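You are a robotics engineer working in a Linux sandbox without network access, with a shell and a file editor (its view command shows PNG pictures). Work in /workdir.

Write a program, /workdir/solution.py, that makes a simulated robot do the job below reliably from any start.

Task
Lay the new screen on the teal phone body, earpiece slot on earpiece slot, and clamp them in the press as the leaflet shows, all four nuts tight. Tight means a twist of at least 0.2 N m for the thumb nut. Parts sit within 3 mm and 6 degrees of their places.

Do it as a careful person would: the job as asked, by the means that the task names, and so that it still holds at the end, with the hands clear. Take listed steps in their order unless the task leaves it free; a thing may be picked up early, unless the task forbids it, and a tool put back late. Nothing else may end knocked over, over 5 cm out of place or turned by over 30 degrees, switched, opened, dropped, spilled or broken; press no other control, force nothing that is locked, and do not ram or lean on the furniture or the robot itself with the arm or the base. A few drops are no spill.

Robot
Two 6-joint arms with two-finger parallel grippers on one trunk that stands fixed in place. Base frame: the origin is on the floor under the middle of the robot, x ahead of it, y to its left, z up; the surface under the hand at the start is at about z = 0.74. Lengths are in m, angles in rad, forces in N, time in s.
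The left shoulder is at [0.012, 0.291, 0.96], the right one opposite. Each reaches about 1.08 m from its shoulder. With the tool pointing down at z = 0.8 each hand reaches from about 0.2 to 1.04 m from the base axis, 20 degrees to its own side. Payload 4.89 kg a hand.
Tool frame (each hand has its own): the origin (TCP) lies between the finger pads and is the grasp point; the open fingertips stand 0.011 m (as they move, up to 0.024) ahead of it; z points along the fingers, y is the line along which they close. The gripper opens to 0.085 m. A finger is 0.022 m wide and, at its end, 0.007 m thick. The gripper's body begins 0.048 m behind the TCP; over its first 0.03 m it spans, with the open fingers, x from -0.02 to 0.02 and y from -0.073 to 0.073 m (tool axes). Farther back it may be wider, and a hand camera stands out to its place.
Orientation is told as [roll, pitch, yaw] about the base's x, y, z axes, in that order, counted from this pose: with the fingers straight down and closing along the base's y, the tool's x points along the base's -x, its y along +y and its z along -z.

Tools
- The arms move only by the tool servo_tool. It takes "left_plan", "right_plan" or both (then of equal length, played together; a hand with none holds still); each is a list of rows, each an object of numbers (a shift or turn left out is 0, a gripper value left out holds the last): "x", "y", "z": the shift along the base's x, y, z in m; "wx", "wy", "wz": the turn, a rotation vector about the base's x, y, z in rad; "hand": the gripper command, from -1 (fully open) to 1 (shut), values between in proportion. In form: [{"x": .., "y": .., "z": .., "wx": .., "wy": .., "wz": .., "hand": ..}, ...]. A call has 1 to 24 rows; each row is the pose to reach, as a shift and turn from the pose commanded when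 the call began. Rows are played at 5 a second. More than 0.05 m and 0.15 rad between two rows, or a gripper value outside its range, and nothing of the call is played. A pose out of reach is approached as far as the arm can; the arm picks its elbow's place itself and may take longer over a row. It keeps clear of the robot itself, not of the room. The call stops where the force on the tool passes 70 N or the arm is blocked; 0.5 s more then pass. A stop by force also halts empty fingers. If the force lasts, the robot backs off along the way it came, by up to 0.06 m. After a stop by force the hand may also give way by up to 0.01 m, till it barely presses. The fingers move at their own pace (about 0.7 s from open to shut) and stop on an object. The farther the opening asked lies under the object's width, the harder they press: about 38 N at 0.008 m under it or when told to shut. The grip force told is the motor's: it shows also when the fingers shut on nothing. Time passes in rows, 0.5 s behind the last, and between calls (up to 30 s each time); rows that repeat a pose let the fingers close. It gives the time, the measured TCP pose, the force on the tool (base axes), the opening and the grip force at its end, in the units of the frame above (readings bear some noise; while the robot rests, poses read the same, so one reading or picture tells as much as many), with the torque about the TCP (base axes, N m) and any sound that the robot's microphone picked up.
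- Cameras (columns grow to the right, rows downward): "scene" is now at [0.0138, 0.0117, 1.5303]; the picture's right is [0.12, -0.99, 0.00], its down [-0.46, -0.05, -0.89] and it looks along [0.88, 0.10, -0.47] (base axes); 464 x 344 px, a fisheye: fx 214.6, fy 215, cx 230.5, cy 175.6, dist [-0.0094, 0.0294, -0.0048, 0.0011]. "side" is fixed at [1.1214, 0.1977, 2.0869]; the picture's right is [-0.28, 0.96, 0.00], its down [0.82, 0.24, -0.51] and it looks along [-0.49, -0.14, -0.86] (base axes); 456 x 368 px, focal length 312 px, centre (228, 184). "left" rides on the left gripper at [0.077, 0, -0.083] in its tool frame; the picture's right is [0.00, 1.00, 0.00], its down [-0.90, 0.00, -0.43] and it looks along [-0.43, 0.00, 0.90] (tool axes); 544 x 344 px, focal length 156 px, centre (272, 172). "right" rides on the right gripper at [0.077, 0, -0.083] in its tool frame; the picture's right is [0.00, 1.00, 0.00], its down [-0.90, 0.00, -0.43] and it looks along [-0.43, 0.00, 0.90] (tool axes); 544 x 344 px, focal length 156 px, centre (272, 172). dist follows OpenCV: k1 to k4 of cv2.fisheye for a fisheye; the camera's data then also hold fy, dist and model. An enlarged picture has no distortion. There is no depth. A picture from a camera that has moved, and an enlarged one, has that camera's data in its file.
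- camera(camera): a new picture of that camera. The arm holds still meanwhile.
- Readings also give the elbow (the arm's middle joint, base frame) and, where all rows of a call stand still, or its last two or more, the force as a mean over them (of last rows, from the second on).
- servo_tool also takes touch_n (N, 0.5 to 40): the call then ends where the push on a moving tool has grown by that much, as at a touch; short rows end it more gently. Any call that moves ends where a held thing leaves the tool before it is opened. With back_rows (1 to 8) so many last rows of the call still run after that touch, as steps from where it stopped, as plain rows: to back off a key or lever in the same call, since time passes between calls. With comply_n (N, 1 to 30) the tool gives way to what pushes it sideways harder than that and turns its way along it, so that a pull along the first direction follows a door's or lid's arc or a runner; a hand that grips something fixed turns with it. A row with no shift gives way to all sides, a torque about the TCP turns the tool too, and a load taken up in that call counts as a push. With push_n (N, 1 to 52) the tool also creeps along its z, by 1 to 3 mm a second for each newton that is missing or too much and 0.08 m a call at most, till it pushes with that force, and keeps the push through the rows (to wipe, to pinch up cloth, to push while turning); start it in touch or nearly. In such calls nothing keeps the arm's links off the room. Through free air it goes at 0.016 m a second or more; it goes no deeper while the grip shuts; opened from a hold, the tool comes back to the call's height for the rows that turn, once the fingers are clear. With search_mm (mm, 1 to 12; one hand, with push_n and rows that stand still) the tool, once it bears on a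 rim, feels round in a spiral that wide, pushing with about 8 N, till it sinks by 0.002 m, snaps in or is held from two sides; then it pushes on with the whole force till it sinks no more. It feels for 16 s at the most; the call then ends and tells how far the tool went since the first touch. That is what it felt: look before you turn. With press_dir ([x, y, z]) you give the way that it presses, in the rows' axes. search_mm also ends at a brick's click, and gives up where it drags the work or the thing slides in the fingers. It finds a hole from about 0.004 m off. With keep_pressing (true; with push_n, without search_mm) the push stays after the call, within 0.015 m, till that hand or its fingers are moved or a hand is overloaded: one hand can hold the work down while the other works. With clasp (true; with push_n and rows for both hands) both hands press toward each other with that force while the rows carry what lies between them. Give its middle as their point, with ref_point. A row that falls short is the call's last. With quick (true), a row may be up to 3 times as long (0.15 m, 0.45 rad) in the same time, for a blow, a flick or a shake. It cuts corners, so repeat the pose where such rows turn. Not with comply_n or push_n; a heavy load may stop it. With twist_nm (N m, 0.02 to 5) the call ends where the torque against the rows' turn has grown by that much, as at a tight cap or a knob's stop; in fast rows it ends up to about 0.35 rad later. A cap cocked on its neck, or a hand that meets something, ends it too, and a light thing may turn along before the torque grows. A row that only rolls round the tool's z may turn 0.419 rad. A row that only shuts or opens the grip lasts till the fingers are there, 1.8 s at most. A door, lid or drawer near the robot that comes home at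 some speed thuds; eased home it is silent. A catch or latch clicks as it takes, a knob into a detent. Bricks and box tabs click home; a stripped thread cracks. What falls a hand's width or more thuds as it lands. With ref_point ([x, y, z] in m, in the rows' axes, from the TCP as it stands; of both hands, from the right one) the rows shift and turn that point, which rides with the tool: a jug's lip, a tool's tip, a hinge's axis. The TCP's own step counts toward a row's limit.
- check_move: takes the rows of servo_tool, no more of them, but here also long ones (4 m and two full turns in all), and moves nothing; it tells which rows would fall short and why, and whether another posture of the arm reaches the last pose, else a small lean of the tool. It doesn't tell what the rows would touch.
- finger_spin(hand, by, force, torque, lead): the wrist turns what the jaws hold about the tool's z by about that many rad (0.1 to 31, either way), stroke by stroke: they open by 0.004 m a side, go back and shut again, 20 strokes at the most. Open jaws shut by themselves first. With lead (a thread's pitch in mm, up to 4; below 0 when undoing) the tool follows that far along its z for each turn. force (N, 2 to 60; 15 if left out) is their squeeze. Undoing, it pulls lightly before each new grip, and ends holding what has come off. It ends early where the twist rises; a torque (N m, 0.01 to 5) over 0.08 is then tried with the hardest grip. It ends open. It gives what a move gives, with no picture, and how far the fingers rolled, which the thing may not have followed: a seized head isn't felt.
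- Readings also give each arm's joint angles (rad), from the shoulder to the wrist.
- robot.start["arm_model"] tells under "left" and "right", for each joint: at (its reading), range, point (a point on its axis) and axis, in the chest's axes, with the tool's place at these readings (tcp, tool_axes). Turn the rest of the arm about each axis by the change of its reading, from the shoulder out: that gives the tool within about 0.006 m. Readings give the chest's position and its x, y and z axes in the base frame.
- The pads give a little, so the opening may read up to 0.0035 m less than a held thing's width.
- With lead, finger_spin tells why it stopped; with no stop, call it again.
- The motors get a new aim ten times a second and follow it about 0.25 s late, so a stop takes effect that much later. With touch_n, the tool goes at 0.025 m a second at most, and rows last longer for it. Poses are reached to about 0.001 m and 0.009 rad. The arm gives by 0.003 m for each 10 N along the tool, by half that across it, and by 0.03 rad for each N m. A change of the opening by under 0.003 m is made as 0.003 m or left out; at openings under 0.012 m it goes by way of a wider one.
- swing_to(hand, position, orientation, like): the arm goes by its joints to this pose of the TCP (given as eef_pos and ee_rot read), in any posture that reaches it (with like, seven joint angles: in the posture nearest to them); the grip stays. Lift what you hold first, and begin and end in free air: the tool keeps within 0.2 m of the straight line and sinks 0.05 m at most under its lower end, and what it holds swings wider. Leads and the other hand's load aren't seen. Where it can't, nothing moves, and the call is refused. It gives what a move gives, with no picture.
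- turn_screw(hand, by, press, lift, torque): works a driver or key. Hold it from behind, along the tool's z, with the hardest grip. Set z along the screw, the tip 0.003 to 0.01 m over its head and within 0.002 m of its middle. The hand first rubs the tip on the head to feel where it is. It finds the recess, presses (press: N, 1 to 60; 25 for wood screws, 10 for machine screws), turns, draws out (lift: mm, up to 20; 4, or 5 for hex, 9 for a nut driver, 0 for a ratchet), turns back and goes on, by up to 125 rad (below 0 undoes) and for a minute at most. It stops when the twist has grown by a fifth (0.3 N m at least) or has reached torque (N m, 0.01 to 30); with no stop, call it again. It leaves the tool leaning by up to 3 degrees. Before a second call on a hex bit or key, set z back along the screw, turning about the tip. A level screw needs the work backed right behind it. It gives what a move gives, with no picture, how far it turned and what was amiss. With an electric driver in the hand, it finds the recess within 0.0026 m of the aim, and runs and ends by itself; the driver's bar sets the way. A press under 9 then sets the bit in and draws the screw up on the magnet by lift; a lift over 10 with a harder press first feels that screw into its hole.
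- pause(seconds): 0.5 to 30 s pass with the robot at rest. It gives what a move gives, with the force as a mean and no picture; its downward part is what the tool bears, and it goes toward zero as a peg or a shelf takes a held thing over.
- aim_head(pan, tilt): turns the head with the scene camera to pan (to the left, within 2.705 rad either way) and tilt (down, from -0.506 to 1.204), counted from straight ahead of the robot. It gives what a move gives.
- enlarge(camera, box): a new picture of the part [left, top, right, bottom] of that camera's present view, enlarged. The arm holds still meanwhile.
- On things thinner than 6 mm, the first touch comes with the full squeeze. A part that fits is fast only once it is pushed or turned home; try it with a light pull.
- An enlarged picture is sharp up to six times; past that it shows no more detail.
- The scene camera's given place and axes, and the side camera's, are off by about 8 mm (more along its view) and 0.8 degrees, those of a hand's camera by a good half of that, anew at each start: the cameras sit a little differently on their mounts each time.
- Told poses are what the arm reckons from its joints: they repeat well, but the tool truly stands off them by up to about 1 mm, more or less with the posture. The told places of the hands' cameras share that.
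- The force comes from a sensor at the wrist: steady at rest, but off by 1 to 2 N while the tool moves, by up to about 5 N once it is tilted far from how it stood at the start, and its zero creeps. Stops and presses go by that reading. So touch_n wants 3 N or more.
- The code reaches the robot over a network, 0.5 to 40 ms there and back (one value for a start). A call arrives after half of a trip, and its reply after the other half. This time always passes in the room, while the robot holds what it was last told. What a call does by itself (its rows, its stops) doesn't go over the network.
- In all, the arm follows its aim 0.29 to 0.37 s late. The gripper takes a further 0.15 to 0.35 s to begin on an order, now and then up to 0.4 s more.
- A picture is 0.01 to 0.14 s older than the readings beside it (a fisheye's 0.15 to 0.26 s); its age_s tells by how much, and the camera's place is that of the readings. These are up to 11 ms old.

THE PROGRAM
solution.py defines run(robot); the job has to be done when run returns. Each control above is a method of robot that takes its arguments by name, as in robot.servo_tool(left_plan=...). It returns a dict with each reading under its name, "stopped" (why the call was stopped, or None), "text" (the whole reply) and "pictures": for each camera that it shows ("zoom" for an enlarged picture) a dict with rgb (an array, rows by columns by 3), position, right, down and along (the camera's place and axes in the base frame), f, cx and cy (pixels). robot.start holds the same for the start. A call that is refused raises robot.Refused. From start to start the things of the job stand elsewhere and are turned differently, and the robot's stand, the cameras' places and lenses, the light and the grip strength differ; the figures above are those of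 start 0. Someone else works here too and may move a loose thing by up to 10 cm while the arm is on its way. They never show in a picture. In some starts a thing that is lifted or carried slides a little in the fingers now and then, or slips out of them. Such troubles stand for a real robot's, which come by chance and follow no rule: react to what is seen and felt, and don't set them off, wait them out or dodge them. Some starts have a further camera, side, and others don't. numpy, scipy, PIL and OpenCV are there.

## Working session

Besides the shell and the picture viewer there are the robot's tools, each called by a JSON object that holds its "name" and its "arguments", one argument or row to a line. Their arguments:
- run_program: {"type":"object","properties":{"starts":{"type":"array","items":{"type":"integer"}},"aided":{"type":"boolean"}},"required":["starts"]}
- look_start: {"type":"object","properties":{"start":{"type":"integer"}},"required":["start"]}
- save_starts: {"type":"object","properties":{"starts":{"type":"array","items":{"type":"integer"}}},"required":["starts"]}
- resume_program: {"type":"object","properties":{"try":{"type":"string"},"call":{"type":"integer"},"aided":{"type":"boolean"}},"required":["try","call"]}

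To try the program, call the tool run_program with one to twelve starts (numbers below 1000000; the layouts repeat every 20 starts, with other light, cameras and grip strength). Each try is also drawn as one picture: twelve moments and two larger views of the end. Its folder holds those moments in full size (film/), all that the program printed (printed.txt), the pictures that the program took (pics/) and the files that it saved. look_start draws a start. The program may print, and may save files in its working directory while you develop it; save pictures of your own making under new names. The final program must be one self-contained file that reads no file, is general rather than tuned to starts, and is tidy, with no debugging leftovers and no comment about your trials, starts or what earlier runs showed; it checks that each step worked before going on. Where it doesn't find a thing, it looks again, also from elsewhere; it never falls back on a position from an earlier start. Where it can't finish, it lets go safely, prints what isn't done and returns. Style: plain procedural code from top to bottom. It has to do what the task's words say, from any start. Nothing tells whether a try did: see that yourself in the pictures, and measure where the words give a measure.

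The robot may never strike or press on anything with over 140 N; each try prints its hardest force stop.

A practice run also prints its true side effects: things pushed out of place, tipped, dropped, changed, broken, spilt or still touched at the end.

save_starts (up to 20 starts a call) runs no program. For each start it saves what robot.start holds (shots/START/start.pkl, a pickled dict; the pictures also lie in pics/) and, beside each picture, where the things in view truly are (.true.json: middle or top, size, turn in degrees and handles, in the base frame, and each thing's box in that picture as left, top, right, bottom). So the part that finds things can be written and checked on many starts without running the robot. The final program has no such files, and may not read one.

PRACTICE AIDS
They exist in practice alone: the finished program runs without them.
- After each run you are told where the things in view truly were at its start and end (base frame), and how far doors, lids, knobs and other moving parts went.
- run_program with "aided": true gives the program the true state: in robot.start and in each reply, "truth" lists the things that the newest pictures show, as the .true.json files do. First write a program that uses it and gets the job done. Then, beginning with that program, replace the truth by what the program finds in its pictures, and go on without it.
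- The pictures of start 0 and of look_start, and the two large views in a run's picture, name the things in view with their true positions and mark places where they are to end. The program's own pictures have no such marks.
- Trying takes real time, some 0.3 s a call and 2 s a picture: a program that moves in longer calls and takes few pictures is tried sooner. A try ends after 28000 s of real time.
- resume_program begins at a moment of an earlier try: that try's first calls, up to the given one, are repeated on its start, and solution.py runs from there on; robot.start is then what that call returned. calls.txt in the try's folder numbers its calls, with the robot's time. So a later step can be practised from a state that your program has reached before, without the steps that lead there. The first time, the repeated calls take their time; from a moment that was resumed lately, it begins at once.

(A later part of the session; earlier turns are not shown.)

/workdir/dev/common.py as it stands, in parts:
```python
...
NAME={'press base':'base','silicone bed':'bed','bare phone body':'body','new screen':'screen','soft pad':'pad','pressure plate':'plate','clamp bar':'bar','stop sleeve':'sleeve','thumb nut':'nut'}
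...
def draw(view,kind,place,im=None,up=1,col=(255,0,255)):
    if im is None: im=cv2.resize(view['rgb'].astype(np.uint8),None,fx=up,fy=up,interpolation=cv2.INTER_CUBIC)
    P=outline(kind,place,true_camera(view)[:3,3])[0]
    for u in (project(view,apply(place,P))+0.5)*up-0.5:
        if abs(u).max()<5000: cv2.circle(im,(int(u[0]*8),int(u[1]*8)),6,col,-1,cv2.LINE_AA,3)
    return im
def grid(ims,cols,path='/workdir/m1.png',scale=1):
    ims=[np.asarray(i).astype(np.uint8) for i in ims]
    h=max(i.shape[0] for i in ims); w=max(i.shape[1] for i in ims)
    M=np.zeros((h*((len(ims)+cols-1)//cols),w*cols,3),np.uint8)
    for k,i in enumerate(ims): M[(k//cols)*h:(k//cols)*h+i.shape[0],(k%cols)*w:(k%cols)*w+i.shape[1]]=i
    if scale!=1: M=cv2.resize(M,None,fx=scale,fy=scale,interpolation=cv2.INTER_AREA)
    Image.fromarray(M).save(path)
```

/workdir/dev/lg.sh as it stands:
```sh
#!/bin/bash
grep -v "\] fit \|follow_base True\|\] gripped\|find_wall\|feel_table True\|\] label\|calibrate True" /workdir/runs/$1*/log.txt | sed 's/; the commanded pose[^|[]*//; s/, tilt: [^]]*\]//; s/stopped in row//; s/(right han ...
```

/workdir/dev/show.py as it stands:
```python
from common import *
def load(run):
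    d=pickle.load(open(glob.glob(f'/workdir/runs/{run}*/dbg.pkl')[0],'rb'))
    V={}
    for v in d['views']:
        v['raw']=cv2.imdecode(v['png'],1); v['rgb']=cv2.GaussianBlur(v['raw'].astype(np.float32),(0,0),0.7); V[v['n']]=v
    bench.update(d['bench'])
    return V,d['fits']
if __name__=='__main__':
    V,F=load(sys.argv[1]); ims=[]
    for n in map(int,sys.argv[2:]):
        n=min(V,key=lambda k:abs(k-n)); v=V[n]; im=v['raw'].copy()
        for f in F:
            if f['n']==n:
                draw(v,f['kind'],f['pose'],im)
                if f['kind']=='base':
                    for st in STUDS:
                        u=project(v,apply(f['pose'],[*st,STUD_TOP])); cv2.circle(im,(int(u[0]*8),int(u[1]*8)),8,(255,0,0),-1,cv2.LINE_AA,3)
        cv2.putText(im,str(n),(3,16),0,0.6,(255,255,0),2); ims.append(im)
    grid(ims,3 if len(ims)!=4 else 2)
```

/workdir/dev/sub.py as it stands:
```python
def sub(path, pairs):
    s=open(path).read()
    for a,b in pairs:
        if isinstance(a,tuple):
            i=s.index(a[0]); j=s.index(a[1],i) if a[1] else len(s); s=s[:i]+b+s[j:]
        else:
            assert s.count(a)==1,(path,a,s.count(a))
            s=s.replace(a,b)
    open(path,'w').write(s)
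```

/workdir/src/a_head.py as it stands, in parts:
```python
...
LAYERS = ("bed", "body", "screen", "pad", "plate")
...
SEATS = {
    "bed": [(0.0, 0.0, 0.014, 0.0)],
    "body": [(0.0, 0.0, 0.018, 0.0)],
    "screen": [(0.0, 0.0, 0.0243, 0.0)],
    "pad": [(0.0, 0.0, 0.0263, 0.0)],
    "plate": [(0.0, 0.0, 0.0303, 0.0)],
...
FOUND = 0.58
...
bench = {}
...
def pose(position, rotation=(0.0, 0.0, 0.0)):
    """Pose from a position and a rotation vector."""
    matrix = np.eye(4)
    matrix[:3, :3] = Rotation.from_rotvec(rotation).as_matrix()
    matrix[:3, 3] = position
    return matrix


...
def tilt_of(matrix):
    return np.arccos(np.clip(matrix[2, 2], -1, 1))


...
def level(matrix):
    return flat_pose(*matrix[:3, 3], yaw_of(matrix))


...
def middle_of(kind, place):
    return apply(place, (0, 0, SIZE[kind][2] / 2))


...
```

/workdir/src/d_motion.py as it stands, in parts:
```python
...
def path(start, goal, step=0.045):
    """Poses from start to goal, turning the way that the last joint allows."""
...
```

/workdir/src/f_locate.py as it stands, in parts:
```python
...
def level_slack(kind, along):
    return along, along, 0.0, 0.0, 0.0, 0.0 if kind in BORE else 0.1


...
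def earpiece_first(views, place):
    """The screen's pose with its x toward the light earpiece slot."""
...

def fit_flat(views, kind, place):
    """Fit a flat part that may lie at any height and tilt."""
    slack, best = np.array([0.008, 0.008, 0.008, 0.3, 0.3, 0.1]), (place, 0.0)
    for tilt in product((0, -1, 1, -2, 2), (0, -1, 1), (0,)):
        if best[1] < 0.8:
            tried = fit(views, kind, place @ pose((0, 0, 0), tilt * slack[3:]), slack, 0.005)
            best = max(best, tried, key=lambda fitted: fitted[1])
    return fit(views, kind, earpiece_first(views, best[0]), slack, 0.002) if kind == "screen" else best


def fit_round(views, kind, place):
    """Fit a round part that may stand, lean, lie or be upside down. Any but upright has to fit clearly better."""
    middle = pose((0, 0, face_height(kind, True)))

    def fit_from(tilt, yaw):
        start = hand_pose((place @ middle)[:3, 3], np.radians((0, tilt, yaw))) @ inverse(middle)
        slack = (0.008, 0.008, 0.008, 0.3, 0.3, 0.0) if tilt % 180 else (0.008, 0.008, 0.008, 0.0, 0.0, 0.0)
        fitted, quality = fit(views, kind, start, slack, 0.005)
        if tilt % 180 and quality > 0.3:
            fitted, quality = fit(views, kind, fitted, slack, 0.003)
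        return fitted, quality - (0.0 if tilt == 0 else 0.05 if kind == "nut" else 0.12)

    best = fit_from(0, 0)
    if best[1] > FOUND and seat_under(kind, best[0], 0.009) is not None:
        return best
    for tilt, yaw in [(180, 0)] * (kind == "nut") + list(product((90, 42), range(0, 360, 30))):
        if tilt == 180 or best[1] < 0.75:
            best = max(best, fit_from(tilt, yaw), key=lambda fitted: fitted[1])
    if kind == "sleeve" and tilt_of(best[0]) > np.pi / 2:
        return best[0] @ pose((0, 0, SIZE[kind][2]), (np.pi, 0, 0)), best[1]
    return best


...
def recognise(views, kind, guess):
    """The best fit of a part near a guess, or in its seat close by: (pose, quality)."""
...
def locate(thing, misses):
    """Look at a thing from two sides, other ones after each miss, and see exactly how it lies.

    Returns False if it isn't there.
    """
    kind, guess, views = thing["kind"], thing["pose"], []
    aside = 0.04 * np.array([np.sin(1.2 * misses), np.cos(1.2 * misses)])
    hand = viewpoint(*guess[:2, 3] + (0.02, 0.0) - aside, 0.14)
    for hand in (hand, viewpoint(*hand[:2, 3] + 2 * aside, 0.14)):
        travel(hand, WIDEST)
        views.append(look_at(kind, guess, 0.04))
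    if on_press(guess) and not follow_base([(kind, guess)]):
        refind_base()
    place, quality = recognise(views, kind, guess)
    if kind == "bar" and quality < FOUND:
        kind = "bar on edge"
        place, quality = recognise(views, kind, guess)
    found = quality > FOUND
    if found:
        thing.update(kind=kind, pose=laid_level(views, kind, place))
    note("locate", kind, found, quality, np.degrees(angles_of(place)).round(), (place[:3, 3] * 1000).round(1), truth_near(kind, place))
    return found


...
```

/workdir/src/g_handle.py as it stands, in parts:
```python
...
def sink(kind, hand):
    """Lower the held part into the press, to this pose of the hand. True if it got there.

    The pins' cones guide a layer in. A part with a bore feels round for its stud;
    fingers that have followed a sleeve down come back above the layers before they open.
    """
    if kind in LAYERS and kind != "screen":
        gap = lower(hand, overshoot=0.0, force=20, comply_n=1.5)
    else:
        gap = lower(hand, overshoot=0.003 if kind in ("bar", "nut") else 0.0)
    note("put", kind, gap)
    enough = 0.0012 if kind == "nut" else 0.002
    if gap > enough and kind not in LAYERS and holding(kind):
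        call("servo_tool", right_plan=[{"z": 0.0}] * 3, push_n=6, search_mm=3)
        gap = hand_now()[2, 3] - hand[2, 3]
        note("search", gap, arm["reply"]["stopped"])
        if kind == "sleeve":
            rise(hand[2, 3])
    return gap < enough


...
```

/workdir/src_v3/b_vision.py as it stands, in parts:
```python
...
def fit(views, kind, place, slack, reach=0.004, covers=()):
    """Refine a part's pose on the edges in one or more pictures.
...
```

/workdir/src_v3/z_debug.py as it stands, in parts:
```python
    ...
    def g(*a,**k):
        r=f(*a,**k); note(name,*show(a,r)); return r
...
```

{"name": "resume_program", "arguments": {
  "try": "025_start108",
  "call": 468,
  "aided": true
}}

```text
start 108: the program ran to its end; ended at 941 s after 128 calls; force stops 0; side effects: none; picture: runs/031_start108/film.png
truly, at the start (base frame, m): press base middle [0.73, -0.164, 0.766], turned -97.0 degrees; silicone bed middle [0.57, 0.015, 0.758], turned -90.0 degrees; bare phone body middle [0.66, 0.015, 0.76], turned -90.0 degrees; new screen middle [0.75, 0.015, 0.757], turned -90.0 degrees; soft pad middle [0.659, -0.387, 0.758], turned -91.0 degrees; pressure plate middle [0.749, -0.388, 0.759], turned -91.0 degrees; clamp bar middle [0.556, -0.492, 0.744], turned -40.0 degrees; clamp bar middle [0.83, -0.36, 0.744], turned -3.0 degrees; stop sleeve middle [0.695, 0.136, 0.751], turned -3.0 degrees; stop sleeve middle [0.825, -0.054, 0.751], turned 179.0 degrees; stop sleeve middle [0.597, -0.262, 0.751], turned -96.0 degrees; stop sleeve middle [0.594, -0.148, 0.751], turned -98.0 degrees; thumb nut middle [0.571, -0.197, 0.747], turned -106.0 degrees; thumb nut middle [0.517, -0.3, 0.747], turned 97.0 degrees; thumb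 nut middle [0.613, -0.094, 0.747], turned -158.0 degrees; thumb nut middle [0.495, 0.012, 0.747], turned 123.0 degrees
truly, at the end (base frame, m): press base middle [0.729, -0.165, 0.766], turned -98.0 degrees; silicone bed middle [0.729, -0.166, 0.756], turned -98.0 degrees; bare phone body middle [0.729, -0.166, 0.762], turned -98.0 degrees; new screen middle [0.729, -0.166, 0.765], turned -98.0 degrees; soft pad middle [0.728, -0.165, 0.768], turned 82.0 degrees; pressure plate middle [0.729, -0.165, 0.773], turned 82.0 degrees; clamp bar middle [0.734, -0.126, 0.781], turned 82.0 degrees; clamp bar middle [0.723, -0.204, 0.781], turned 82.0 degrees; stop sleeve middle [0.777, -0.132, 0.765], turned -36.0 degrees; stop sleeve middle [0.691, -0.12, 0.765], turned -28.0 degrees; stop sleeve middle [0.679, -0.199, 0.765], turned -103.0 degrees; stop sleeve middle [0.767, -0.211, 0.765], turned -117.0 degrees; thumb nut middle [0.69, -0.12, 0.797], turned 54.0 degrees; thumb nut middle [0.68, -0.199, 0.798], turned -74.0 degrees; thumb nut middle [0.767, -0.211, 0.797], turned 16.0 degrees; thumb nut middle [0.778, -0.132, 0.797], turned -172.0 degrees
Done: the screen is clamped and all four nuts are tight.
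```

```bash
cd /workdir; for r in 028 029 030 031; do echo == $r; dev/lg.sh $r 150 | grep -v "slide\|survey\|SANK\|lifted\|off " | sed 's/| w.*//' | head -34; done
```

```text
== 028
[16 t307] locate sleeve True 0.8118 [  4.  89. -33.] [ 779.5 -305.3  784.5] vs truth [-0.3 -0.2  1.8] tilt 90 
[16 t307] plan sleeve [  0. -40. 143.] [ 0.6086 -0.0814  0.7568] [ 0. 48.  5.] 1 
[30 t345] locate sleeve True 0.9917 [0. 0. 0.] [ 614.5 -372.8  740.6] vs truth [0.5 0.2 1.1] tilt 0 
[30 t345] plan sleeve [0. 0. 0.] [ 0.7208 -0.2488  0.7548] [0. 0. 4.] 0 
[42 t362] put sleeve 0.0001 
[49 t368] locate sleeve True 0.8968 [0. 0. 0.] [ 721.8 -248.5  754.9] vs truth [-0.2 -0.5  1.4] tilt 0 
[49 t368] PLACED sleeve 
[53 t373] locate sleeve True 0.9917 [0. 0. 0.] [ 567.9 -240.7  741.1] vs truth [-0.1  0.3  1.6] tilt 0 
[53 t373] plan sleeve [0. 0. 0.] [ 0.726  -0.3287  0.7548] [0. 0. 4.] 0 
[64 t389] put sleeve -0.0001 
[71 t396] locate sleeve True 0.9048 [0. 0. 0.] [ 726.  -328.4  755.3] vs truth [ 0.  -0.4  1.8] tilt 0 
[71 t396] PLACED sleeve 
[75 t400] locate sleeve True 1.0 [0. 0. 0.] [607.6 -81.6 756.6] vs truth [0.6 0.4 1.1] tilt 0 
[75 t400] plan sleeve [ 0.  0. 30.] [ 0.8095 -0.2431  0.7548] [0. 0. 4.] 0 
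[86 t416] put sleeve -0.0 
[93 t421] locate sleeve True 0.9194 [0. 0. 0.] [ 808.6 -242.7  755. ] vs truth [0.6 0.3 1.5] tilt 0 
[93 t421] PLACED sleeve 
== 029
[16 t391] locate sleeve True 0.8258 [0. 0. 0.] [ 870.3 -248.8  776.5] vs truth [0.3 0.2 0. ] tilt 4 
[16 t391] plan sleeve [0. 0. 0.] [ 0.941  -0.2622  0.7535] [  0.   0. -11.] 0 
[28 t425] put sleeve 0.0001 
[35 t431] locate sleeve True 0.8273 [0. 0. 0.] [ 940.3 -262.2  753.5] vs truth [-0.7  0.8 -0. ] tilt 0 
[35 t431] PLACED sleeve 
== 030
[15 t740] locate bar on edge False 0.0 [-17.   1.  89.] [994.6 178.3 727.5]  
[30 t762] locate bar on edge False 0.0 [41. -0.  7.] [ 839.  -107.8  748.4]  
[44 t784] locate bar True 0.5966 [-101.  -27.  173.] [ 797.5 -270.7  741.4] vs truth [ 1.6  3.5 -8.3] tilt 90 
[44 t784] push [ -0.  32. -97.] [ 0.0397 -0.0052] 
[55 t810] locate bar True 0.6307 [-102.  -19.  171.] [ 835.2 -277.2  747. ] vs truth [10.3  1.  -2.8] tilt 90 
[55 t810] push [-0.  8. -9.] [-0.0198  0.0031] 
[64 t828] locate bar True 0.5909 [-103.  -19.  171.] [ 819.6 -274.8  749.5] vs truth [ 0.7  2.4 -0.3] tilt 90 
[64 t828] push [-0.  8. -9.] [-0.0198  0.0031] 
[73 t844] locate bar True 0.6023 [-103.  -19.  171.] [ 805.4 -272.8  750.3] vs truth [2.5 2.4 0.4] tilt 90 
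[73 t844] push [ -0. -16.  81.] [0.0031 0.0198] 
[83 t864] locate bar True 0.8032 [  0.  -0. 171.] [ 801.6 -282.6  740. ] vs truth [-0.4  0.5  0. ] tilt 180 
[83 t864] push [ 0. 24. 81.] [-0.0197  0.0033] 
[92 t886] locate bar True 0.8636 [ -0.  -0. 171.] [ 789.7 -280.1  740.8]  
[92 t886] plan bar [  0. -32.  -9.] [0.7394 0.0175 0.7558] [  0. -32.  95.] 0 
[105 t914] locate bar True 0.74 [ -1.   0. -86.] [739.   18.7 755.9] vs truth [ 0.   0.6 -0.1] tilt 180 
[105 t914] plan bar [ 0.  0. 94.] [ 0.8455 -0.1431  0.7768] [0. 0. 7.] 0 
[115 t935] put bar -0.0003 
[122 t940] put bar 0.015 
[123 t959] search -0.0014 None 
[131 t965] locate bar True 0.7766 [   7.    0. -173.] [ 845.5 -144.2  776.5] vs truth [-0.5  0.2 -0.6] tilt 180 
[131 t965] PLACED bar 
== 031
[15 t716] locate nut True 0.892 [-35.  23.  97.] [674.2 -79.2 745. ] vs truth [-0.  -0.5  0.3] tilt 42 
[15 t716] push [-0. 16. 38.] [-0.0159 -0.0122] 
[24 t736] locate nut True 0.8912 [  22.   36. -167.] [674.1 -79.2 745. ] vs truth [-0.1 -0.5  0.3] tilt 42 
[24 t736] push [ 0.  0. 68.] [-0.0075 -0.0185] 
[33 t756] locate nut True 0.8655 [-31.  29.  94.] [669.7 -83.1 745.2] vs truth [-0.1 -0.4  0.4] tilt 42 
[33 t756] push [ 0.  0. 25.] [-0.0181 -0.0084] 
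[42 t776] locate nut True 0.8429 [-39.  12.  71.] [669.9 -82.6 743.8] vs truth [ 0.1 -0.1 -0.9] tilt 42 
[42 t776] push [ -0. -16. -64.] [-0.018  -0.0088] 
[51 t798] locate nut True 0.8558 [-30.  29.  94.] [669.5 -83.  744.1] vs truth [-0.3 -0.4 -0.6] tilt 42 
[51 t798] push [  0.   0. -35.] [-0.0229 -0.0328] 
[60 t823] locate nut True 0.8205 [  24.   34. -169.] [ 649.  -115.4  744.6] vs truth [-0.1 -0.3 -0.1] tilt 42 
[60 t823] plan nut [  0. -16. -27.] [0.5707 0.0156 0.7559] [-0. 24. 30.] 1 
[74 t854] locate nut True 0.975 [0. 0. 0.] [570.   15.6 756.7] vs truth [-1.  -0.4  0.7] tilt 0 
[74 t854] plan nut [ 0.  0. 30.] [ 0.7776 -0.1315  0.7889] [ 0.  0. 23.] 0 
[85 t870] put nut -0.0009 
[93 t886] locate nut False 0.0 [ 10.  56. 122.] [ 778.5 -140.3  793. ] vs truth [ 9.5 76.2 -0.1] tilt 0 
[107 t906] locate nut True 0.9528 [0. 0. 0.] [820.9 -56.8 741. ] vs truth [-0.1 -0.8  1. ] tilt 0 
[107 t906] plan nut [0. 0. 0.] [ 0.7777 -0.1324  0.7889] [ 0.  0. 22.] 0 
[119 t923] put nut -0.0007 
[127 t940] locate nut True 0.9154 [0. 0. 0.] [ 777.3 -132.1  790.7] vs truth [-0.7 -0.1  0.7] tilt 0 
[127 t940] PLACED nut 
```

```bash
cd /workdir && sed -n '/^\[74 /,/^\[93 /p' runs/031_start108/log.txt | cut -c1-170 | tail -22; grep "^8[0-9] \|^9[0-2] " runs/031_start108/all.txt | cut -c1-230; cd dev; python3 show.py 031 82 83 90 92
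```

```text
[74 t854] fit nut q 0.97 d [-0.5   0.12  0.85] [0. 0. 0.] vs truth [-1.  -0.4  0.7] tilt 0 | w 0.0853 g 0.1
[74 t854] fit nut q 0.45 d [ 0.41  0.11 -0.29] [0. 0. 0.] vs truth [-0.9 -0.4  6.2] tilt 0 | w 0.0853 g 0.1
[74 t854] fit nut q 0.97 d [0.24 0.02 0.  ] [0. 0. 0.] vs truth [-0.7 -0.4 -0.1] tilt 0 | w 0.0853 g 0.1
[74 t854] locate nut True 0.975 [0. 0. 0.] [570.   15.6 756.7] vs truth [-1.  -0.4  0.7] tilt 0 | w 0.0853 g 0.1
[74 t854] plan nut [ 0.  0. 30.] [ 0.7776 -0.1315  0.7889] [ 0.  0. 23.] 0 | w 0.0853 g 0.1
[78 t862] fit nut q 0.73 d [ 0.71 -0.07  0.  ] [0. 0. 0.] vs truth [-0.1 -0.1 -0.1] tilt 1 | w 0.0239 g 36.7
[78 t862] fit nut q 0.90 d [-3.15  0.05  3.51] [-0.   0.9  0. ] vs truth [-2.7 -1.6  3.4] tilt 1 | w 0.0239 g 36.7
[79 t863] lifted nut | w 0.0239 g 36.3
[81 t866] fit nut q 0.88 d [0.51 0.01 1.12] [ 0.  -0.6 -0. ] vs truth [-2.7 -1.1  3. ] tilt 0 | w 0.0239 g 36.0
[81 t866] fit nut q 0.30 d [0.23 0.27 7.16] [  0.  -13.5  -0. ] vs truth [-4.5 -1.6  2.9] tilt 0 | w 0.0239 g 36.0
[81 t866] fit nut q 0.46 d [2.82 0.08 4.26] [  0.  -14.9  -0. ] vs truth [-5.9 -2.4  6. ] tilt 0 | w 0.0239 g 36.0
[81 t866] fit nut q 0.89 d [-3.8   0.01  1.35] [-0.   0.5 -0. ] vs truth [-2.9 -1.2  3.2] tilt 0 | w 0.0239 g 36.0
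[81 t866] fit nut q 0.27 d [-0.91  0.04  1.3 ] [ 0.  -2.2 -0. ] vs truth [-11.6  -4.8   3.3] tilt 0 | w 0.0239 g 36.0
[81 t866] fit nut q 0.31 d [-5.   -0.16  4.9 ] [-0.   0.4 -0. ] vs truth [-0.2 -0.3  6.7] tilt 0 | w 0.0239 g 36.0
[81 t866] slide nut 0.8833 1.1247 [0.5063 0.0067 1.1238] -0.5547 | w 0.0239 g 36.0
[82 t866] fit base q 1.00 d [-0.12 -0.04  0.  ] [ 0.   0.  -0.2] vs truth [ -0.7  -0.3 -19.1] tilt 0 | w 0.0239 g 36.0
[82 t866] follow_base True | w 0.0239 g 36.0
[85 t870] put nut -0.0009 | w 0.0239 g 36.1
[93 t886] fit base q 0.78 d [ 0.55 -0.1   0.  ] [ 0.   0.  -0.4] vs truth [ -0.8  -0.9 -19.1] tilt 0 | w 0.0848 g 0.0
80 servo_tool {'right_plan': 9} [0.7769, -0.1325, 0.8424] [-0.005, -0.005, 0.4] [0.8, 1.1, -1.2] 0.0239 36.0 None
83 servo_tool {'right_plan': 1} [0.7771, -0.1317, 0.8233] [0.002, 0.002, 0.391] [1.4, 1.1, -1.0] 0.0239 35.8 None
84 servo_tool {'right_plan': 1} [0.7768, -0.1317, 0.8241] [-0.007, 0.009, 0.4] [1.3, 0.8, -0.9] 0.0239 36.2 None
85 servo_tool {'right_plan': 9, 'touch_n': 4.0} [0.7767, -0.1319, 0.8159] [0.0, 0.004, 0.391] [0.9, 0.9, -2.6] 0.0239 36.1 stopped in row 7 (right hand): the force on the tool changed by as much as was asked; the commanded pose no
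86 finger_spin {'hand': 'right', 'by': 2.6, 'torque': 0.08, 'lead': 1.0} [0.7771, -0.1324, 0.8203] [-0.002, -0.002, -2.208] [0.7, 1.3, -0.8] 0.036 0.1 None
87 servo_tool {'right_plan': 1} [0.7763, -0.1326, 0.8403] [-0.002, -0.002, -2.208] [0.9, 0.2, -0.8] 0.036 0.0 None
88 servo_tool {'right_plan': 20} [0.7981, -0.1709, 0.8795] [0.007, 0.0, -0.004] [0.5, 0.6, -0.5] 0.0848 0.0 None
89 servo_tool {'right_plan': 1} [0.798, -0.1709, 0.8795] [0.007, 0.0, -0.004] [0.5, 0.8, -0.4] 0.0848 0.1 None
91 servo_tool {'right_plan': 5} [0.798, -0.0917, 0.88] [-0.002, 0.004, 0.003] [1.1, 0.8, -0.5] 0.0848 0.0 None
```

View /workdir/m1.png

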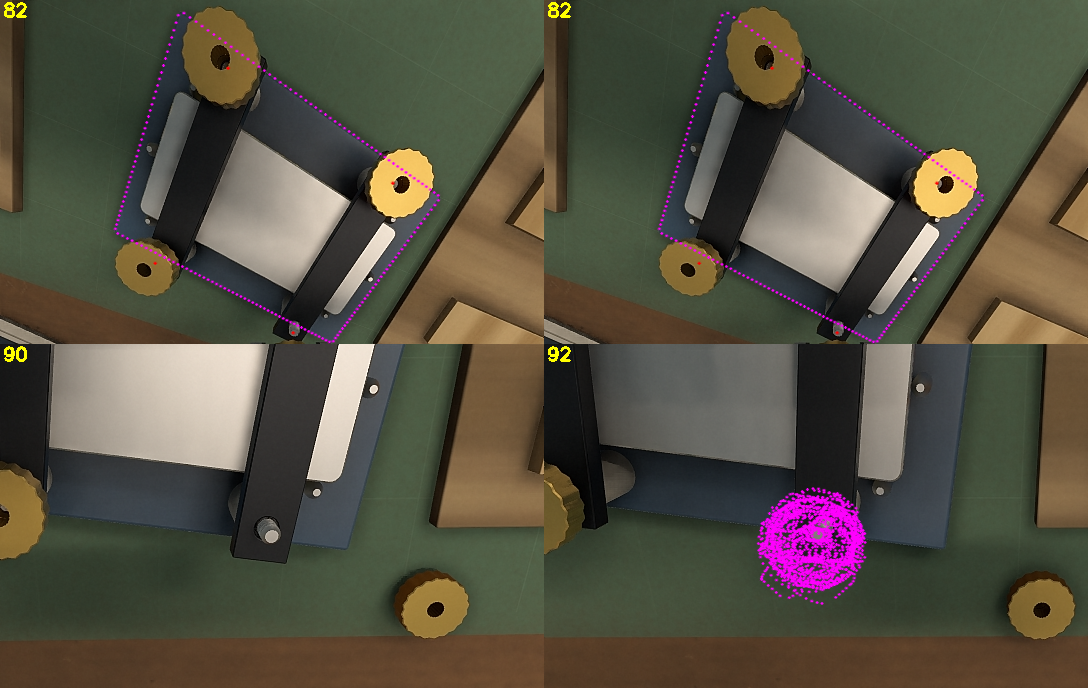

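```bash
cd /workdir && python3 - <<'E'
import re,glob
for r in sorted(glob.glob('runs/026*'))+['runs/031_start108']:
    L=open(r+'/all.txt').read().split('\n'); log=open(r+'/log.txt').read(); s=''
    for i,l in enumerate(L):
        if "finger_spin" in l and "'by': 2.6," in l:
            z=lambda l:float(re.search(r'\} \[([^\]]*)\]',l).group(1).split(',')[2])*1000
            n=int(l.split()[0]); g=re.findall(r'\[(\d+) t\d+\] put nut (\S+)',log); g=[x for m,x in g if int(m)<n][-1]
            sl=re.findall(r'\[(\d+) t\d+\] slide nut (\S+) (\S+)',log); sl=[x for m,q,x in sl if int(m)<n][-1]
            s+=f" | gap {float(g)*1000:.1f} z {z(L[i-1]):.1f}>{z(l):.1f} sl {float(sl):.1f}{' S' if 'search' in L[i-1] else ''}"
    print(r[-3:],s)
E
grep "^11[7-9] \|^12[0-1] " runs/031_start108/all.txt | cut -c1-200; grep "finger_spin" runs/026_start200/all.txt | head -8 | cut -c1-220
```

```text
200  | gap -0.1 z 817.6>817.2 sl 0.2 | gap -0.2 z 816.8>816.7 sl 0.0 | gap -0.1 z 817.2>817.0 sl 0.3 | gap -0.3 z 817.0>816.5 sl 0.0
201  | gap -1.7 z 816.6>816.2 sl 0.0 | gap 1.9 z 817.8>817.1 sl 0.0 S | gap 1.9 z 816.0>815.6 sl 0.0 S | gap -0.2 z 818.3>817.7 sl 0.2
202  | gap -0.3 z 818.1>817.9 sl 0.0 | gap -0.1 z 817.3>816.6 sl 0.1 | gap -0.3 z 817.7>819.7 sl 0.1 | gap 0.0 z 818.5>818.2 sl 0.0
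203  | gap 0.2 z 818.0>817.5 sl 0.0 | gap 1.0 z 818.6>816.7 sl 0.0 | gap 0.1 z 817.9>817.5 sl 0.0 | gap -0.5 z 816.8>816.4 sl 0.0 | gap 0.1 z 817.9>817.7 sl 0.1
204  | gap -0.7 z 816.7>816.9 sl 0.0 | gap 1.6 z 816.0>815.3 sl 0.0 S | gap -0.4 z 817.2>816.9 sl 0.0 | gap -0.3 z 816.9>817.4 sl 0.0
205  | gap -0.3 z 817.5>817.1 sl 0.1 | gap -0.2 z 818.2>817.7 sl 0.1 | gap 0.0 z 818.2>819.3 sl 0.2 | gap -0.3 z 817.6>817.0 sl 0.0
206  | gap -0.3 z 817.4>817.0 sl 0.0 | gap -0.0 z 818.0>817.6 sl 0.3 | gap -0.7 z 816.6>818.7 sl 0.0 | gap 0.1 z 818.3>817.7 sl 0.1
207  | gap -0.5 z 816.7>816.3 sl 1.0 | gap -0.5 z 816.6>816.1 sl 0.1 | gap -0.1 z 818.5>818.3 sl 0.1 | gap 0.2 z 818.6>817.7 sl 0.0
208  | gap -0.3 z 816.9>816.3 sl 0.0 | gap 0.0 z 817.6>817.2 sl 0.1 | gap -0.2 z 817.4>817.0 sl 0.0 | gap -0.2 z 816.7>816.3 sl 0.1
209 
108  | gap -0.9 z 815.9>820.3 sl 1.1 | gap -0.7 z 816.5>816.2 sl 0.1
117 servo_tool {'right_plan': 1} [0.7771, -0.1331, 0.824] [-0.002, -0.007, 0.387] [0.5, 1.5, -0.4] 0.026 37.1 None
118 servo_tool {'right_plan': 1} [0.7778, -0.1322, 0.8244] [-0.003, 0.005, 0.379] [1.2, 1.0, -0.4] 0.026 36.5 None
119 servo_tool {'right_plan': 9, 'touch_n': 4.0} [0.7772, -0.1322, 0.8165] [-0.002, -0.005, 0.386] [1.9, 1.4, -0.6] 0.026 36.3 stopped in row 8 (right hand): the force on the tool changed by as much a
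120 finger_spin {'hand': 'right', 'by': 2.6, 'torque': 0.08, 'lead': 1.0} [0.7778, -0.1315, 0.8162] [0.002, -0.002, -2.215] [0.3, 0.6, 0.1] 0.0384 0.0 None
121 servo_tool {'right_plan': 2} [0.7774, -0.1317, 0.8404] [0.002, -0.002, -2.215] [0.9, 0.2, -0.4] 0.0384 0.1 None
422 finger_spin {'hand': 'right', 'by': 2.6, 'torque': 0.08, 'lead': 1.0} [0.8986, -0.2183, 0.8172] [0.0, 0.0, -2.471] [0.0, -0.2, 0.0] 0.0388 0.1 None
424 finger_spin {'hand': 'right', 'by': 7.800000000000001, 'torque': 0.08, 'lead': 1.0} [0.899, -0.2179, 0.8122] [0.012, -0.003, -0.843] [0.3, -0.1, 0.3] 0.0384 0.1 None
426 finger_spin {'hand': 'right', 'by': 7.800000000000001, 'torque': 0.08, 'lead': 1.0} [0.8994, -0.2182, 0.8107] [0.002, -0.002, -2.353] [-0.1, -0.1, 0.3] 0.0384 0.0 None
428 finger_spin {'hand': 'right', 'by': 7.800000000000001, 'torque': 0.08, 'lead': 1.0} [0.8994, -0.2181, 0.8114] [0.005, -0.009, -0.728] [-0.2, 0.4, 0.3] 0.0384 0.1 None
430 finger_spin {'hand': 'right', 'by': 7.800000000000001, 'torque': 0.08, 'lead': 1.0} [0.8992, -0.2177, 0.8106] [0.003, 0.007, -2.241] [0.4, 0.4, 0.7] 0.0384 0.1 None
432 finger_spin {'hand': 'right', 'by': 7.800000000000001, 'torque': 0.08, 'lead': 1.0} [0.8992, -0.2176, 0.8124] [0.0, 0.0, 0.131] [0.1, 0.4, -0.4] 0.0392 0.1 the twist at the wrist rose to the torque asked for
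487 finger_spin {'hand': 'right', 'by': 2.6, 'torque': 0.08, 'lead': 1.0} [0.8012, -0.1499, 0.8167] [0.005, 0.002, -0.903] [0.0, 0.3, 0.3] 0.036 0.0 None
489 finger_spin {'hand': 'right', 'by': 7.800000000000001, 'torque': 0.08, 'lead': 1.0} [0.8018, -0.1495, 0.8105] [-0.001, 0.005, -2.412] [-0.1, 0.3, 0.5] 0.036 0.0 None
```

```bash
cd /workdir && dev/lg.sh 026_start203 200 | awk '/PLACED bar/{p++} p>=2' | grep -v "slide\|lifted\|plan\|STOP" | sed 's/| w.*//; s/the fingers rolled/rolled/' | cut -c1-175 | head -44; grep -h tighten runs/026*/log.txt | sed 's/.*\] \[//; s/\].*//' | awk '{m=0; for(i=1;i<=NF;i++) if($i>m)m=$i; printf "%s ",m}'
```

```text
[340 t495] PLACED bar 
[344 t502] locate nut True 0.95 [0. 0. 0.] [ 627.  -306.8  739.9]  
[356 t519] put nut 0.0002 
[357 t537] spin [ 0.7597 -0.3251  0.8175]  fingers rolled: 2.601 strokes: 3 
[359 t578] spin [ 0.7596 -0.3257  0.8126]  fingers rolled: 7.802 strokes: 4 
[361 t610] spin [ 0.7596 -0.3248  0.811 ]  fingers rolled: 7.802 strokes: 4 
[363 t651] spin [ 0.7602 -0.3254  0.8115]  fingers rolled: 7.802 strokes: 4 
[365 t684] spin [ 0.7597 -0.3256  0.8114]  fingers rolled: 7.802 strokes: 4 
[367 t711] spin [ 0.7596 -0.3254  0.8123]  fingers rolled: 3.56 strokes: 3 stopped: TWIST 
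[387 t734] tighten [25.1, 24.8, 24.1, 24.4, 25.1, 25.7, 25.7, 26.1, 26.1, 25.7] [0.   0.28 0.31 0.4 ] 
[394 t740] locate nut True 0.9685 [0. 0. 0.] [ 759.5 -325.2  785.4]  
[394 t740] PLACED nut 
[398 t742] locate nut True 0.9333 [0. 0. 0.] [ 562.4 -340.4  740.3]  
[410 t759] put nut 0.001 
[411 t780] spin [ 0.8467 -0.2446  0.8167]  fingers rolled: 2.443 strokes: 2 stopped: the grip shut on nothing 
[418 t787] locate nut True 0.8921 [0. 0. 0.] [ 893.3 -200.1  741.3]  
[430 t806] put nut 0.0001 
[431 t814] spin [ 0.8435 -0.2404  0.8175]  fingers rolled: 2.601 strokes: 2 
[433 t856] spin [ 0.8438 -0.2408  0.8108]  fingers rolled: 7.802 strokes: 4 
[435 t888] spin [ 0.8438 -0.241   0.8113]  fingers rolled: 7.802 strokes: 4 
[437 t930] spin [ 0.8439 -0.2409  0.8115]  fingers rolled: 7.802 strokes: 4 
[439 t962] spin [ 0.8434 -0.2411  0.8117]  fingers rolled: 7.802 strokes: 4 
[441 t998] spin [ 0.8437 -0.2406  0.8118]  fingers rolled: 3.84 strokes: 4 stopped: TWIST 
[463 t1022] tighten [24.8, 25.1, 25.7, 26.1, 26.1, 26.1, 25.7, 25.1, 24.4, 24.1] [0.   0.17 0.2  0.27 0.29 0.36] 
[470 t1027] locate nut True 0.9219 [0. 0. 0.] [ 844.2 -240.4  784.8]  
[470 t1027] PLACED nut 
[474 t1031] locate nut True 0.95 [0. 0. 0.] [ 541.4 -215.9  740.6]  
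[484 t1046] put nut -0.0005 
[485 t1055] spin [ 0.7641 -0.2373  0.8164]  fingers rolled: 2.601 strokes: 2 
[487 t1096] spin [ 0.7643 -0.2367  0.811 ]  fingers rolled: 7.802 strokes: 4 
[489 t1129] spin [ 0.7636 -0.2369  0.8114]  fingers rolled: 7.802 strokes: 4 
[491 t1170] spin [ 0.7637 -0.2367  0.8118]  fingers rolled: 7.802 strokes: 4 
[493 t1202] spin [ 0.7639 -0.2366  0.8117]  fingers rolled: 7.802 strokes: 4 
[495 t1230] spin [ 0.7636 -0.2369  0.8124]  fingers rolled: 3.438 strokes: 3 stopped: TWIST 
[515 t1253] tighten [26.1, 26.1, 26.1, 25.7, 25.1, 24.8, 24.1, 24.1, 24.1, 24.8] [0.   0.25 0.25 0.32] 
[522 t1259] locate nut True 0.9141 [0. 0. 0.] [ 764.  -236.7  784.7]  
[522 t1259] PLACED nut 
[526 t1262] locate nut True 1.0 [0. 0. 0.] [538.7 -57.7 740.4]  
[538 t1280] put nut 0.0001 
[539 t1298] spin [ 0.8395 -0.3292  0.8177]  fingers rolled: 2.601 strokes: 3 
[541 t1330] spin [ 0.8391 -0.3289  0.8113]  fingers rolled: 7.802 strokes: 4 
[543 t1372] spin [ 0.8395 -0.3291  0.8117]  fingers rolled: 7.802 strokes: 4 
[545 t1404] spin [ 0.8389 -0.3287  0.811 ]  fingers rolled: 7.802 strokes: 4 
[547 t1445] spin [ 0.8392 -0.3289  0.8111]  fingers rolled: 7.802 strokes: 4 
0.36 0.35 0.34 0.37 0.29 0.29 0.38 0.35 0.35 0.33 0.36 0.32 0.4 0.36 0.32 0.33 0.37 0.32 0.41 0.34 0.38 0.37 0.34 0.33 0.35 0.42 0.38 0.34 0.42 0.35 0.43 0.41 0.4 0.41 0.37 0.39 
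```

```bash
cd /workdir && dev/lg.sh 026_start205 170 | grep -v "slide\|off " | sed -n '2,9p;24,38p' | cut -c1-150; dev/lg.sh 026_start206 170 | grep -v "slide\|off " | sed -n '/^\[79 /,+3p;/^\[14[0-9] /,+5p' | cut -c1-150 | head -16; cd dev; python3 - <<'E'
from show import *
def note(*a): pass
ims=[]
for run,ns in (('026_start205',(37,117,114)),('026_start206',(78,149,146))):
    V,F=load(run)
    for n in ns:
        n=min(V,key=lambda k:abs(k-n)); v=V[n]
        im=v['raw'].copy(); cv2.putText(im,str(n),(3,16),0,0.6,(255,255,0),2)
        fs=[f for f in F if n in f['ns'] and f['kind']!='base']
        if fs: f=max(fs,key=lambda f:f['q']); draw(v,f['kind'],f['pose'],im)
        ims.append(im)
    del V,F
grid(ims,3)
E
```

```text
[36 t64] locate bed True 0.7375 [10. -0. 93.] [559.6 -91.7 766.4]  | w 0.0851 g 0.1
[36 t64] plan bed [10. -0. 93.] [ 0.5602 -0.0922  0.7563] [ 0.  0. 95.] 0 | w 0.0851 g 0.1
[40 t78] missed bed | w 0.0518 g 1.5
[46 t86] locate bed True 0.9375 [ 0.  0. 91.] [558.4 -90.6 755.8]  | w 0.0848 g 0.1
[46 t86] plan bed [  0.   0. -89.] [ 0.7102 -0.2782  0.7543] [ 0.  0. 83.] 0 | w 0.0848 g 0.1
[51 t97] lifted bed | w 0.0589 g 24.2
[59 t110] put bed -0.0002 | w 0.0589 g 24.1
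[67 t118] locate bed True 0.9333 [ -0.   1. -97.] [ 710.8 -278.7  754.2]  | w 0.0848 g 0.1
[116 t178] plan pad [ -6.   0. -97.] [ 0.5602 -0.0922  0.7563] [ 0.  0. 95.] 0 | w 0.0848 g 0.1
[120 t189] missed pad | w 0.0509 g 0.3
[126 t197] locate pad True 0.9958 [ 1.  0. 83.] [ 670.9 -483.   756.6]  | w 0.0848 g 0.1
[126 t197] plan pad [ 0.  0. 83.] [ 0.7104 -0.2783  0.7666] [ 0.  0. 83.] 0 | w 0.0848 g 0.1
[131 t208] lifted pad | w 0.0589 g 24.3
[138 t216] put pad 0.0003 | w 0.0589 g 24.6
[146 t223] locate pad True 0.9208 [ 0.  1. 83.] [ 710.9 -277.9  766.3]  | w 0.0848 g 0.1
[146 t223] PLACED pad | w 0.0848 g 0.1
[150 t226] locate plate True 0.8875 [-1. -1. 83.] [ 766.5 -495.9  756.1]  | w 0.0848 g 0.1
[150 t226] plan plate [  0.   0. -97.] [ 0.7102 -0.2781  0.7706] [ 0.  0. 83.] 0 | w 0.0848 g 0.1
[155 t238] lifted plate | w 0.0592 g 24.6
[163 t251] put plate 0.0008 | w 0.0592 g 24.3
[171 t258] locate plate True 0.8958 [  1.  -1. -97.] [ 710.2 -277.1  770.7]  | w 0.0851 g 0.0
[171 t258] PLACED plate | w 0.0851 g 0.0
[175 t262] locate sleeve True 1.0 [0. 0. 0.] [ 617.9 -197.1  740.5]  | w 0.0851 g 0.0
[79 t120] locate body False 0.0 [ 13.   1. -97.] [ 628.9 -180.4  751.4]  | w 0.0851 g 0.1
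[89 t139] survey bod625,-180 scr698,16 pad620,-398 pla704,-371 bar524,-344 bar464,-398 nut433,-93 nut727,-206 nut488,-159 nut445,51 sle528,-223 sle532
[94 t153] locate body True 0.8916 [  0.   0. -97.] [ 626. -181.  758.]  | w 0.0851 g 0.0
[94 t153] PLACED body | w 0.0851 g 0.0
[145 t219] locate pad True 0.7833 [ -0.   0. -97.] [ 626.7 -181.9  766.7]  | w 0.0848 g 0.0
[145 t219] PLACED pad | w 0.0848 g 0.0
[149 t226] locate plate True 0.8417 [  2.   0. 108.] [ 703.7 -370.7  760.5]  | w 0.0848 g 0.1
[149 t226] plan plate [  0.   0. -72.] [ 0.6262 -0.1817  0.7705] [ 0.  0. 83.] 0 | w 0.0848 g 0.1
[152 t236] missed plate | w 0.0515 g 2.6
[158 t243] locate plate True 0.8042 [ -0.   0. 105.] [ 709.5 -368.9  756.5]  | w 0.0848 g 0.1
```

View /workdir/m1.png

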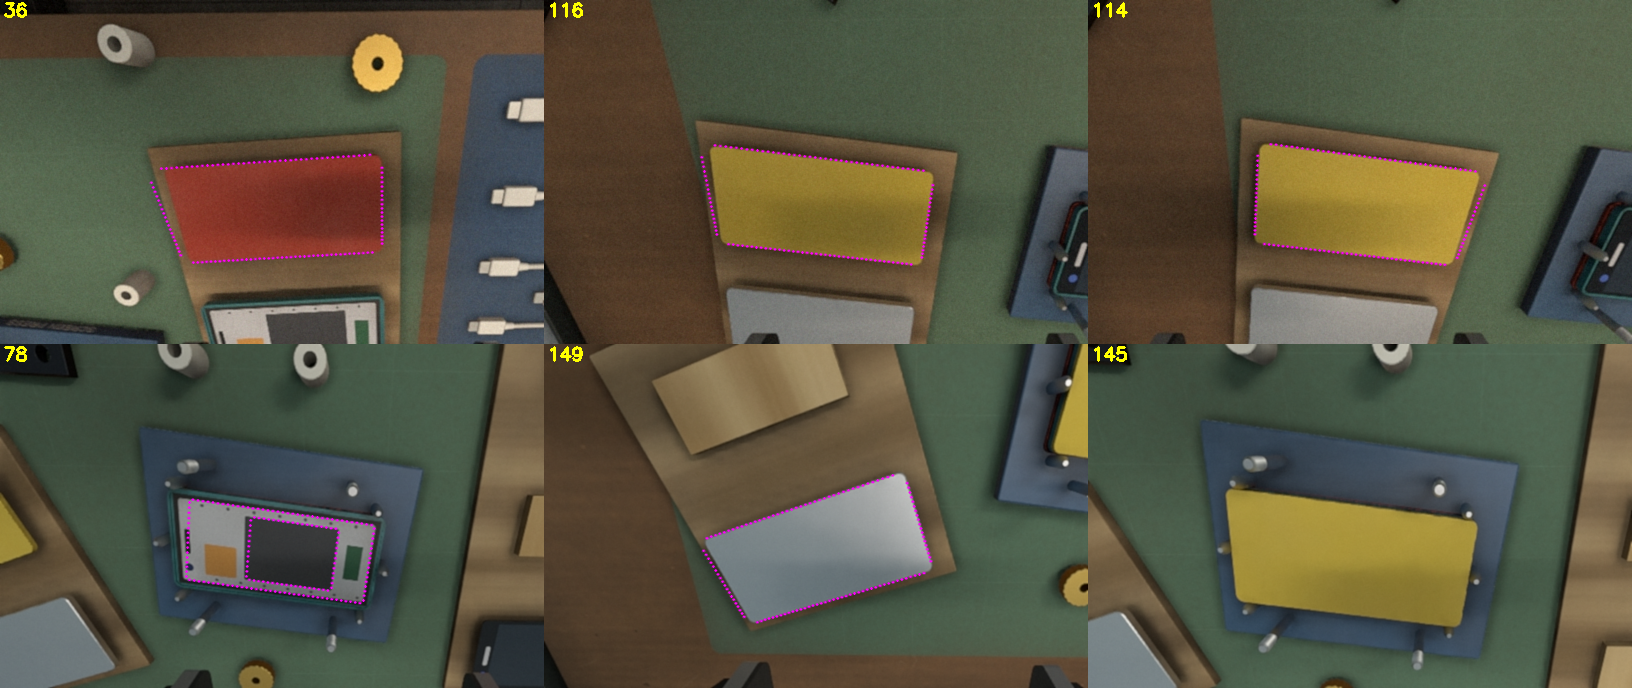

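```bash
cd /workdir && cat > /tmp/ed2.py <<'E'
import sys; sys.path.insert(0,'dev')
from sub import sub
sub('src/f_locate.py',[
(('def fit_flat(','def fit_round'),'''def fit_flat(views, kind, place):
    """Fit a flat part that may lie at any height and tilt, most likely those of the guess."""
    slack = np.array([0.008, 0.008, 0.008, 0.3, 0.3, 0.1])
    best = fit(views, kind, fit(views, kind, place, level_slack(kind, 0.008), 0.008)[0], slack, 0.002)
    for tilt in product((0, -1, 1, -2, 2), (0, -1, 1), (0,)):
        if best[1] < 0.8:
            tried = fit(views, kind, place @ pose((0, 0, 0), tilt * slack[3:]), slack, 0.005)
            best = tried if tried[1] > best[1] + 0.02 else best
    return fit(views, kind, earpiece_first(views, best[0]), slack, 0.002) if kind == "screen" else best


'''),
('''    if kind == "bar" and quality < FOUND:
''','''    if kind == "bar" and (quality < FOUND or abs(place[2, 1]) > 0.8):
'''),
])
sub('src/g_handle.py',[
('''    enough = 0.0012 if kind == "nut" else 0.002
    if gap > enough and kind''','''    enough = 0.0012 if kind == "nut" else 0.002
    if gap > enough - 0.0005 and kind'''),
])
E
cat > dev/t_rec2.py <<'E'
# replay first looks at flat parts: old vs new fit_flat
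from show import *
import re
def note(*a): pass
new_flat=fit_flat
def old_flat(views, kind, place):
    slack, best = np.array([0.008, 0.008, 0.008, 0.3, 0.3, 0.1]), (place, 0.0)
    for tilt in product((0, -1, 1, -2, 2), (0, -1, 1), (0,)):
        if best[1] < 0.8:
            tried = fit(views, kind, place @ pose((0, 0, 0), tilt * slack[3:]), slack, 0.005)
            best = max(best, tried, key=lambda fitted: fitted[1])
    return fit(views, kind, earpiece_first(views, best[0]), slack, 0.002) if kind == "screen" else best
rows=[]
for r in sorted(x for p in sys.argv[1].split(',') for x in glob.glob(f'/workdir/runs/{p}*')):
    if not glob.glob(r+'/dbg.pkl'): continue
    V,F=load(r.split('/')[-1]); seen=set(); placed=list(bench['placed']); rep={}
    pn=[int(m) for m in re.findall(r'\[(\d+) t\d+\] PLACED',open(r+'/log.txt').read())]
    for f in F:
        if len(f.get('ns',[]))!=2 or tuple(f['ns']) in seen: continue
        seen.add(tuple(f['ns'])); views=[V[n] for n in f['ns']]; k=f['kind']
        if k not in LAYERS+('bar',): continue
        T=[t for t in views[-1]['truth'] or [] if NAME.get(t['name'])==k]
        t=min(T,key=lambda t:np.linalg.norm(t['centre'][:2]-f['guess'][:2,3])) if T else None
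        if t and np.linalg.norm(t['centre'][:2]-f['guess'][:2,3])>0.04: continue
        key=tuple(np.round(f['guess'][:2,3]/0.01)); rep[key]=rep.get(key,0)+1
        if rep[key]>7: continue
        b=[g for g in F if g['kind']=='base' and g['n']<=f['n']+1 and g['q']>0.6]
        bench['base']=level(b[-1]['pose']); bench['base'][2,3]=bench['table']; bench['placed']=[x for x in placed[:sum(n<f['n'] for n in pn)] if x[0]!=k or k=='bar']; bench['white']=f['white']
        res=[]
        for fit_flat in (old_flat,new_flat):
            p,q=recognise(views,k,f['guess'])
            if t: e=np.linalg.norm(middle_of(k,p)-t['centre'])*1000; dt=abs(np.degrees(tilt_of(p))-min(t['tilt'],180-t['tilt']))
            else: e=min(abs(p[2,3]-bench['table']-h) for h in (0,0.016,SEATS[k][0][2]))*1000; dt=np.degrees(tilt_of(p))
            res.append((q,e,dt,'miss' if q<FOUND else 'WRONG' if e>3 or dt>(3 if k!='bar' else 8) else 'ok'))
        rows.append(res)
        if res[0][3]!=res[1][3] or res[1][3]=='WRONG': print(r[-11:],f['ns'][-1],k,t and t['tilt'],*[f"{q:.2f} e{e:.1f} t{dt:.0f} {s} |" for q,e,dt,s in res],flush=True)
    del V,F
for i in (0,1): print({s:sum(r[i][3]==s for r in rows) for s in ('ok','WRONG','miss')},np.mean([r[i][0] for r in rows if r[i][3]=='ok']),np.mean([r[i][1] for r in rows if r[i][3]=='ok']))
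E
python3 /tmp/ed2.py && cd dev && (timeout 570 python3 t_rec2.py 026 > /tmp/a.txt & timeout 570 python3 t_rec2.py 021,022,023 > /tmp/b.txt; wait; cat /tmp/a.txt /tmp/b.txt)
```

```text
26_start205 36 bed None 0.74 e10.1 t10 WRONG | 0.74 e10.1 t10 WRONG |
26_start205 116 pad None 0.83 e4.5 t6 WRONG | 0.83 e4.5 t6 WRONG |
26_start206 149 plate None 0.84 e4.3 t2 WRONG | 0.84 e4.3 t2 WRONG |
26_start207 72 body None 0.98 e10.8 t10 WRONG | 0.98 e10.8 t10 WRONG |
26_start209 109 pad None 0.74 e5.1 t3 WRONG | 0.74 e5.1 t3 WRONG |
26_start209 131 plate None 0.62 e1.7 t3 WRONG | 0.62 e1.7 t3 WRONG |
{'ok': 138, 'WRONG': 6, 'miss': 22} 0.9104210461531456 0.4220277696763519
{'ok': 138, 'WRONG': 6, 'miss': 22} 0.9104210461531456 0.4220277696763519
023_start60 214 screen 1 0.87 e0.5 t6 WRONG | 0.87 e0.5 t6 WRONG |
023_start60 224 screen 1 0.85 e0.7 t5 WRONG | 0.85 e0.7 t5 WRONG |
023_start60 239 screen 1 0.81 e0.9 t3 WRONG | 0.81 e0.9 t3 WRONG |
023_start60 342 screen 1 0.66 e1.2 t9 WRONG | 0.66 e1.2 t9 WRONG |
023_start60 387 screen 1 0.80 e0.8 t4 WRONG | 0.80 e0.8 t4 WRONG |
023_start65 256 screen 1 0.79 e2.3 t4 WRONG | 0.79 e2.3 t4 WRONG |
023_start71 114 body 17 0.80 e1.0 t8 WRONG | 0.80 e1.0 t8 WRONG |
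{'ok': 237, 'WRONG': 7, 'miss': 2} 0.9221306691741881 0.9960534832429839
{'ok': 237, 'WRONG': 7, 'miss': 2} 0.9221306691741881 0.9960534832429839
```

```bash
cd /workdir/dev && python3 - <<'E'
s=open('t_rec2.py').read()
s=s.replace("for fit_flat in (old_flat,new_flat):\n","for ff in (old_flat,new_flat):\n            common.fit_flat=ff\n").replace("import re\n","import re, common\n")
open('t_rec2.py','w').write(s)
E
(timeout 570 python3 t_rec2.py 026 > /tmp/a.txt & timeout 570 python3 t_rec2.py 021,022,023 > /tmp/b.txt; wait; cat /tmp/a.txt /tmp/b.txt)
```

```text
26_start205 36 bed None 0.74 e10.1 t10 WRONG | 0.74 e10.1 t10 WRONG |
26_start205 116 pad None 0.83 e4.5 t6 WRONG | 0.83 e4.5 t6 WRONG |
26_start206 149 plate None 0.84 e4.3 t2 WRONG | 0.84 e4.3 t2 WRONG |
26_start207 72 body None 0.99 e10.8 t10 WRONG | 0.98 e10.8 t10 WRONG |
26_start209 109 pad None 0.74 e5.1 t3 WRONG | 0.74 e5.1 t3 WRONG |
26_start209 131 plate None 0.63 e4.7 t7 WRONG | 0.62 e1.7 t3 WRONG |
{'ok': 138, 'WRONG': 6, 'miss': 22} 0.910918570669472 0.4317955053542935
{'ok': 138, 'WRONG': 6, 'miss': 22} 0.9104210461531456 0.4220277696763519
023_start60 214 screen 1 0.87 e0.5 t6 WRONG | 0.87 e0.5 t6 WRONG |
023_start60 224 screen 1 0.86 e0.7 t5 WRONG | 0.85 e0.7 t5 WRONG |
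023_start60 239 screen 1 0.81 e0.9 t3 ok | 0.81 e0.9 t3 WRONG |
023_start60 342 screen 1 0.66 e1.2 t9 WRONG | 0.66 e1.2 t9 WRONG |
023_start60 387 screen 1 0.80 e0.8 t4 WRONG | 0.80 e0.8 t4 WRONG |
023_start65 256 screen 1 0.79 e2.3 t4 WRONG | 0.79 e2.3 t4 WRONG |
023_start71 114 body 17 0.67 e3.6 t1 WRONG | 0.80 e1.0 t8 WRONG |
{'ok': 238, 'WRONG': 6, 'miss': 2} 0.9208245928970465 0.992311871990797
{'ok': 237, 'WRONG': 7, 'miss': 2} 0.9221306691741881 0.9960534832429839
```

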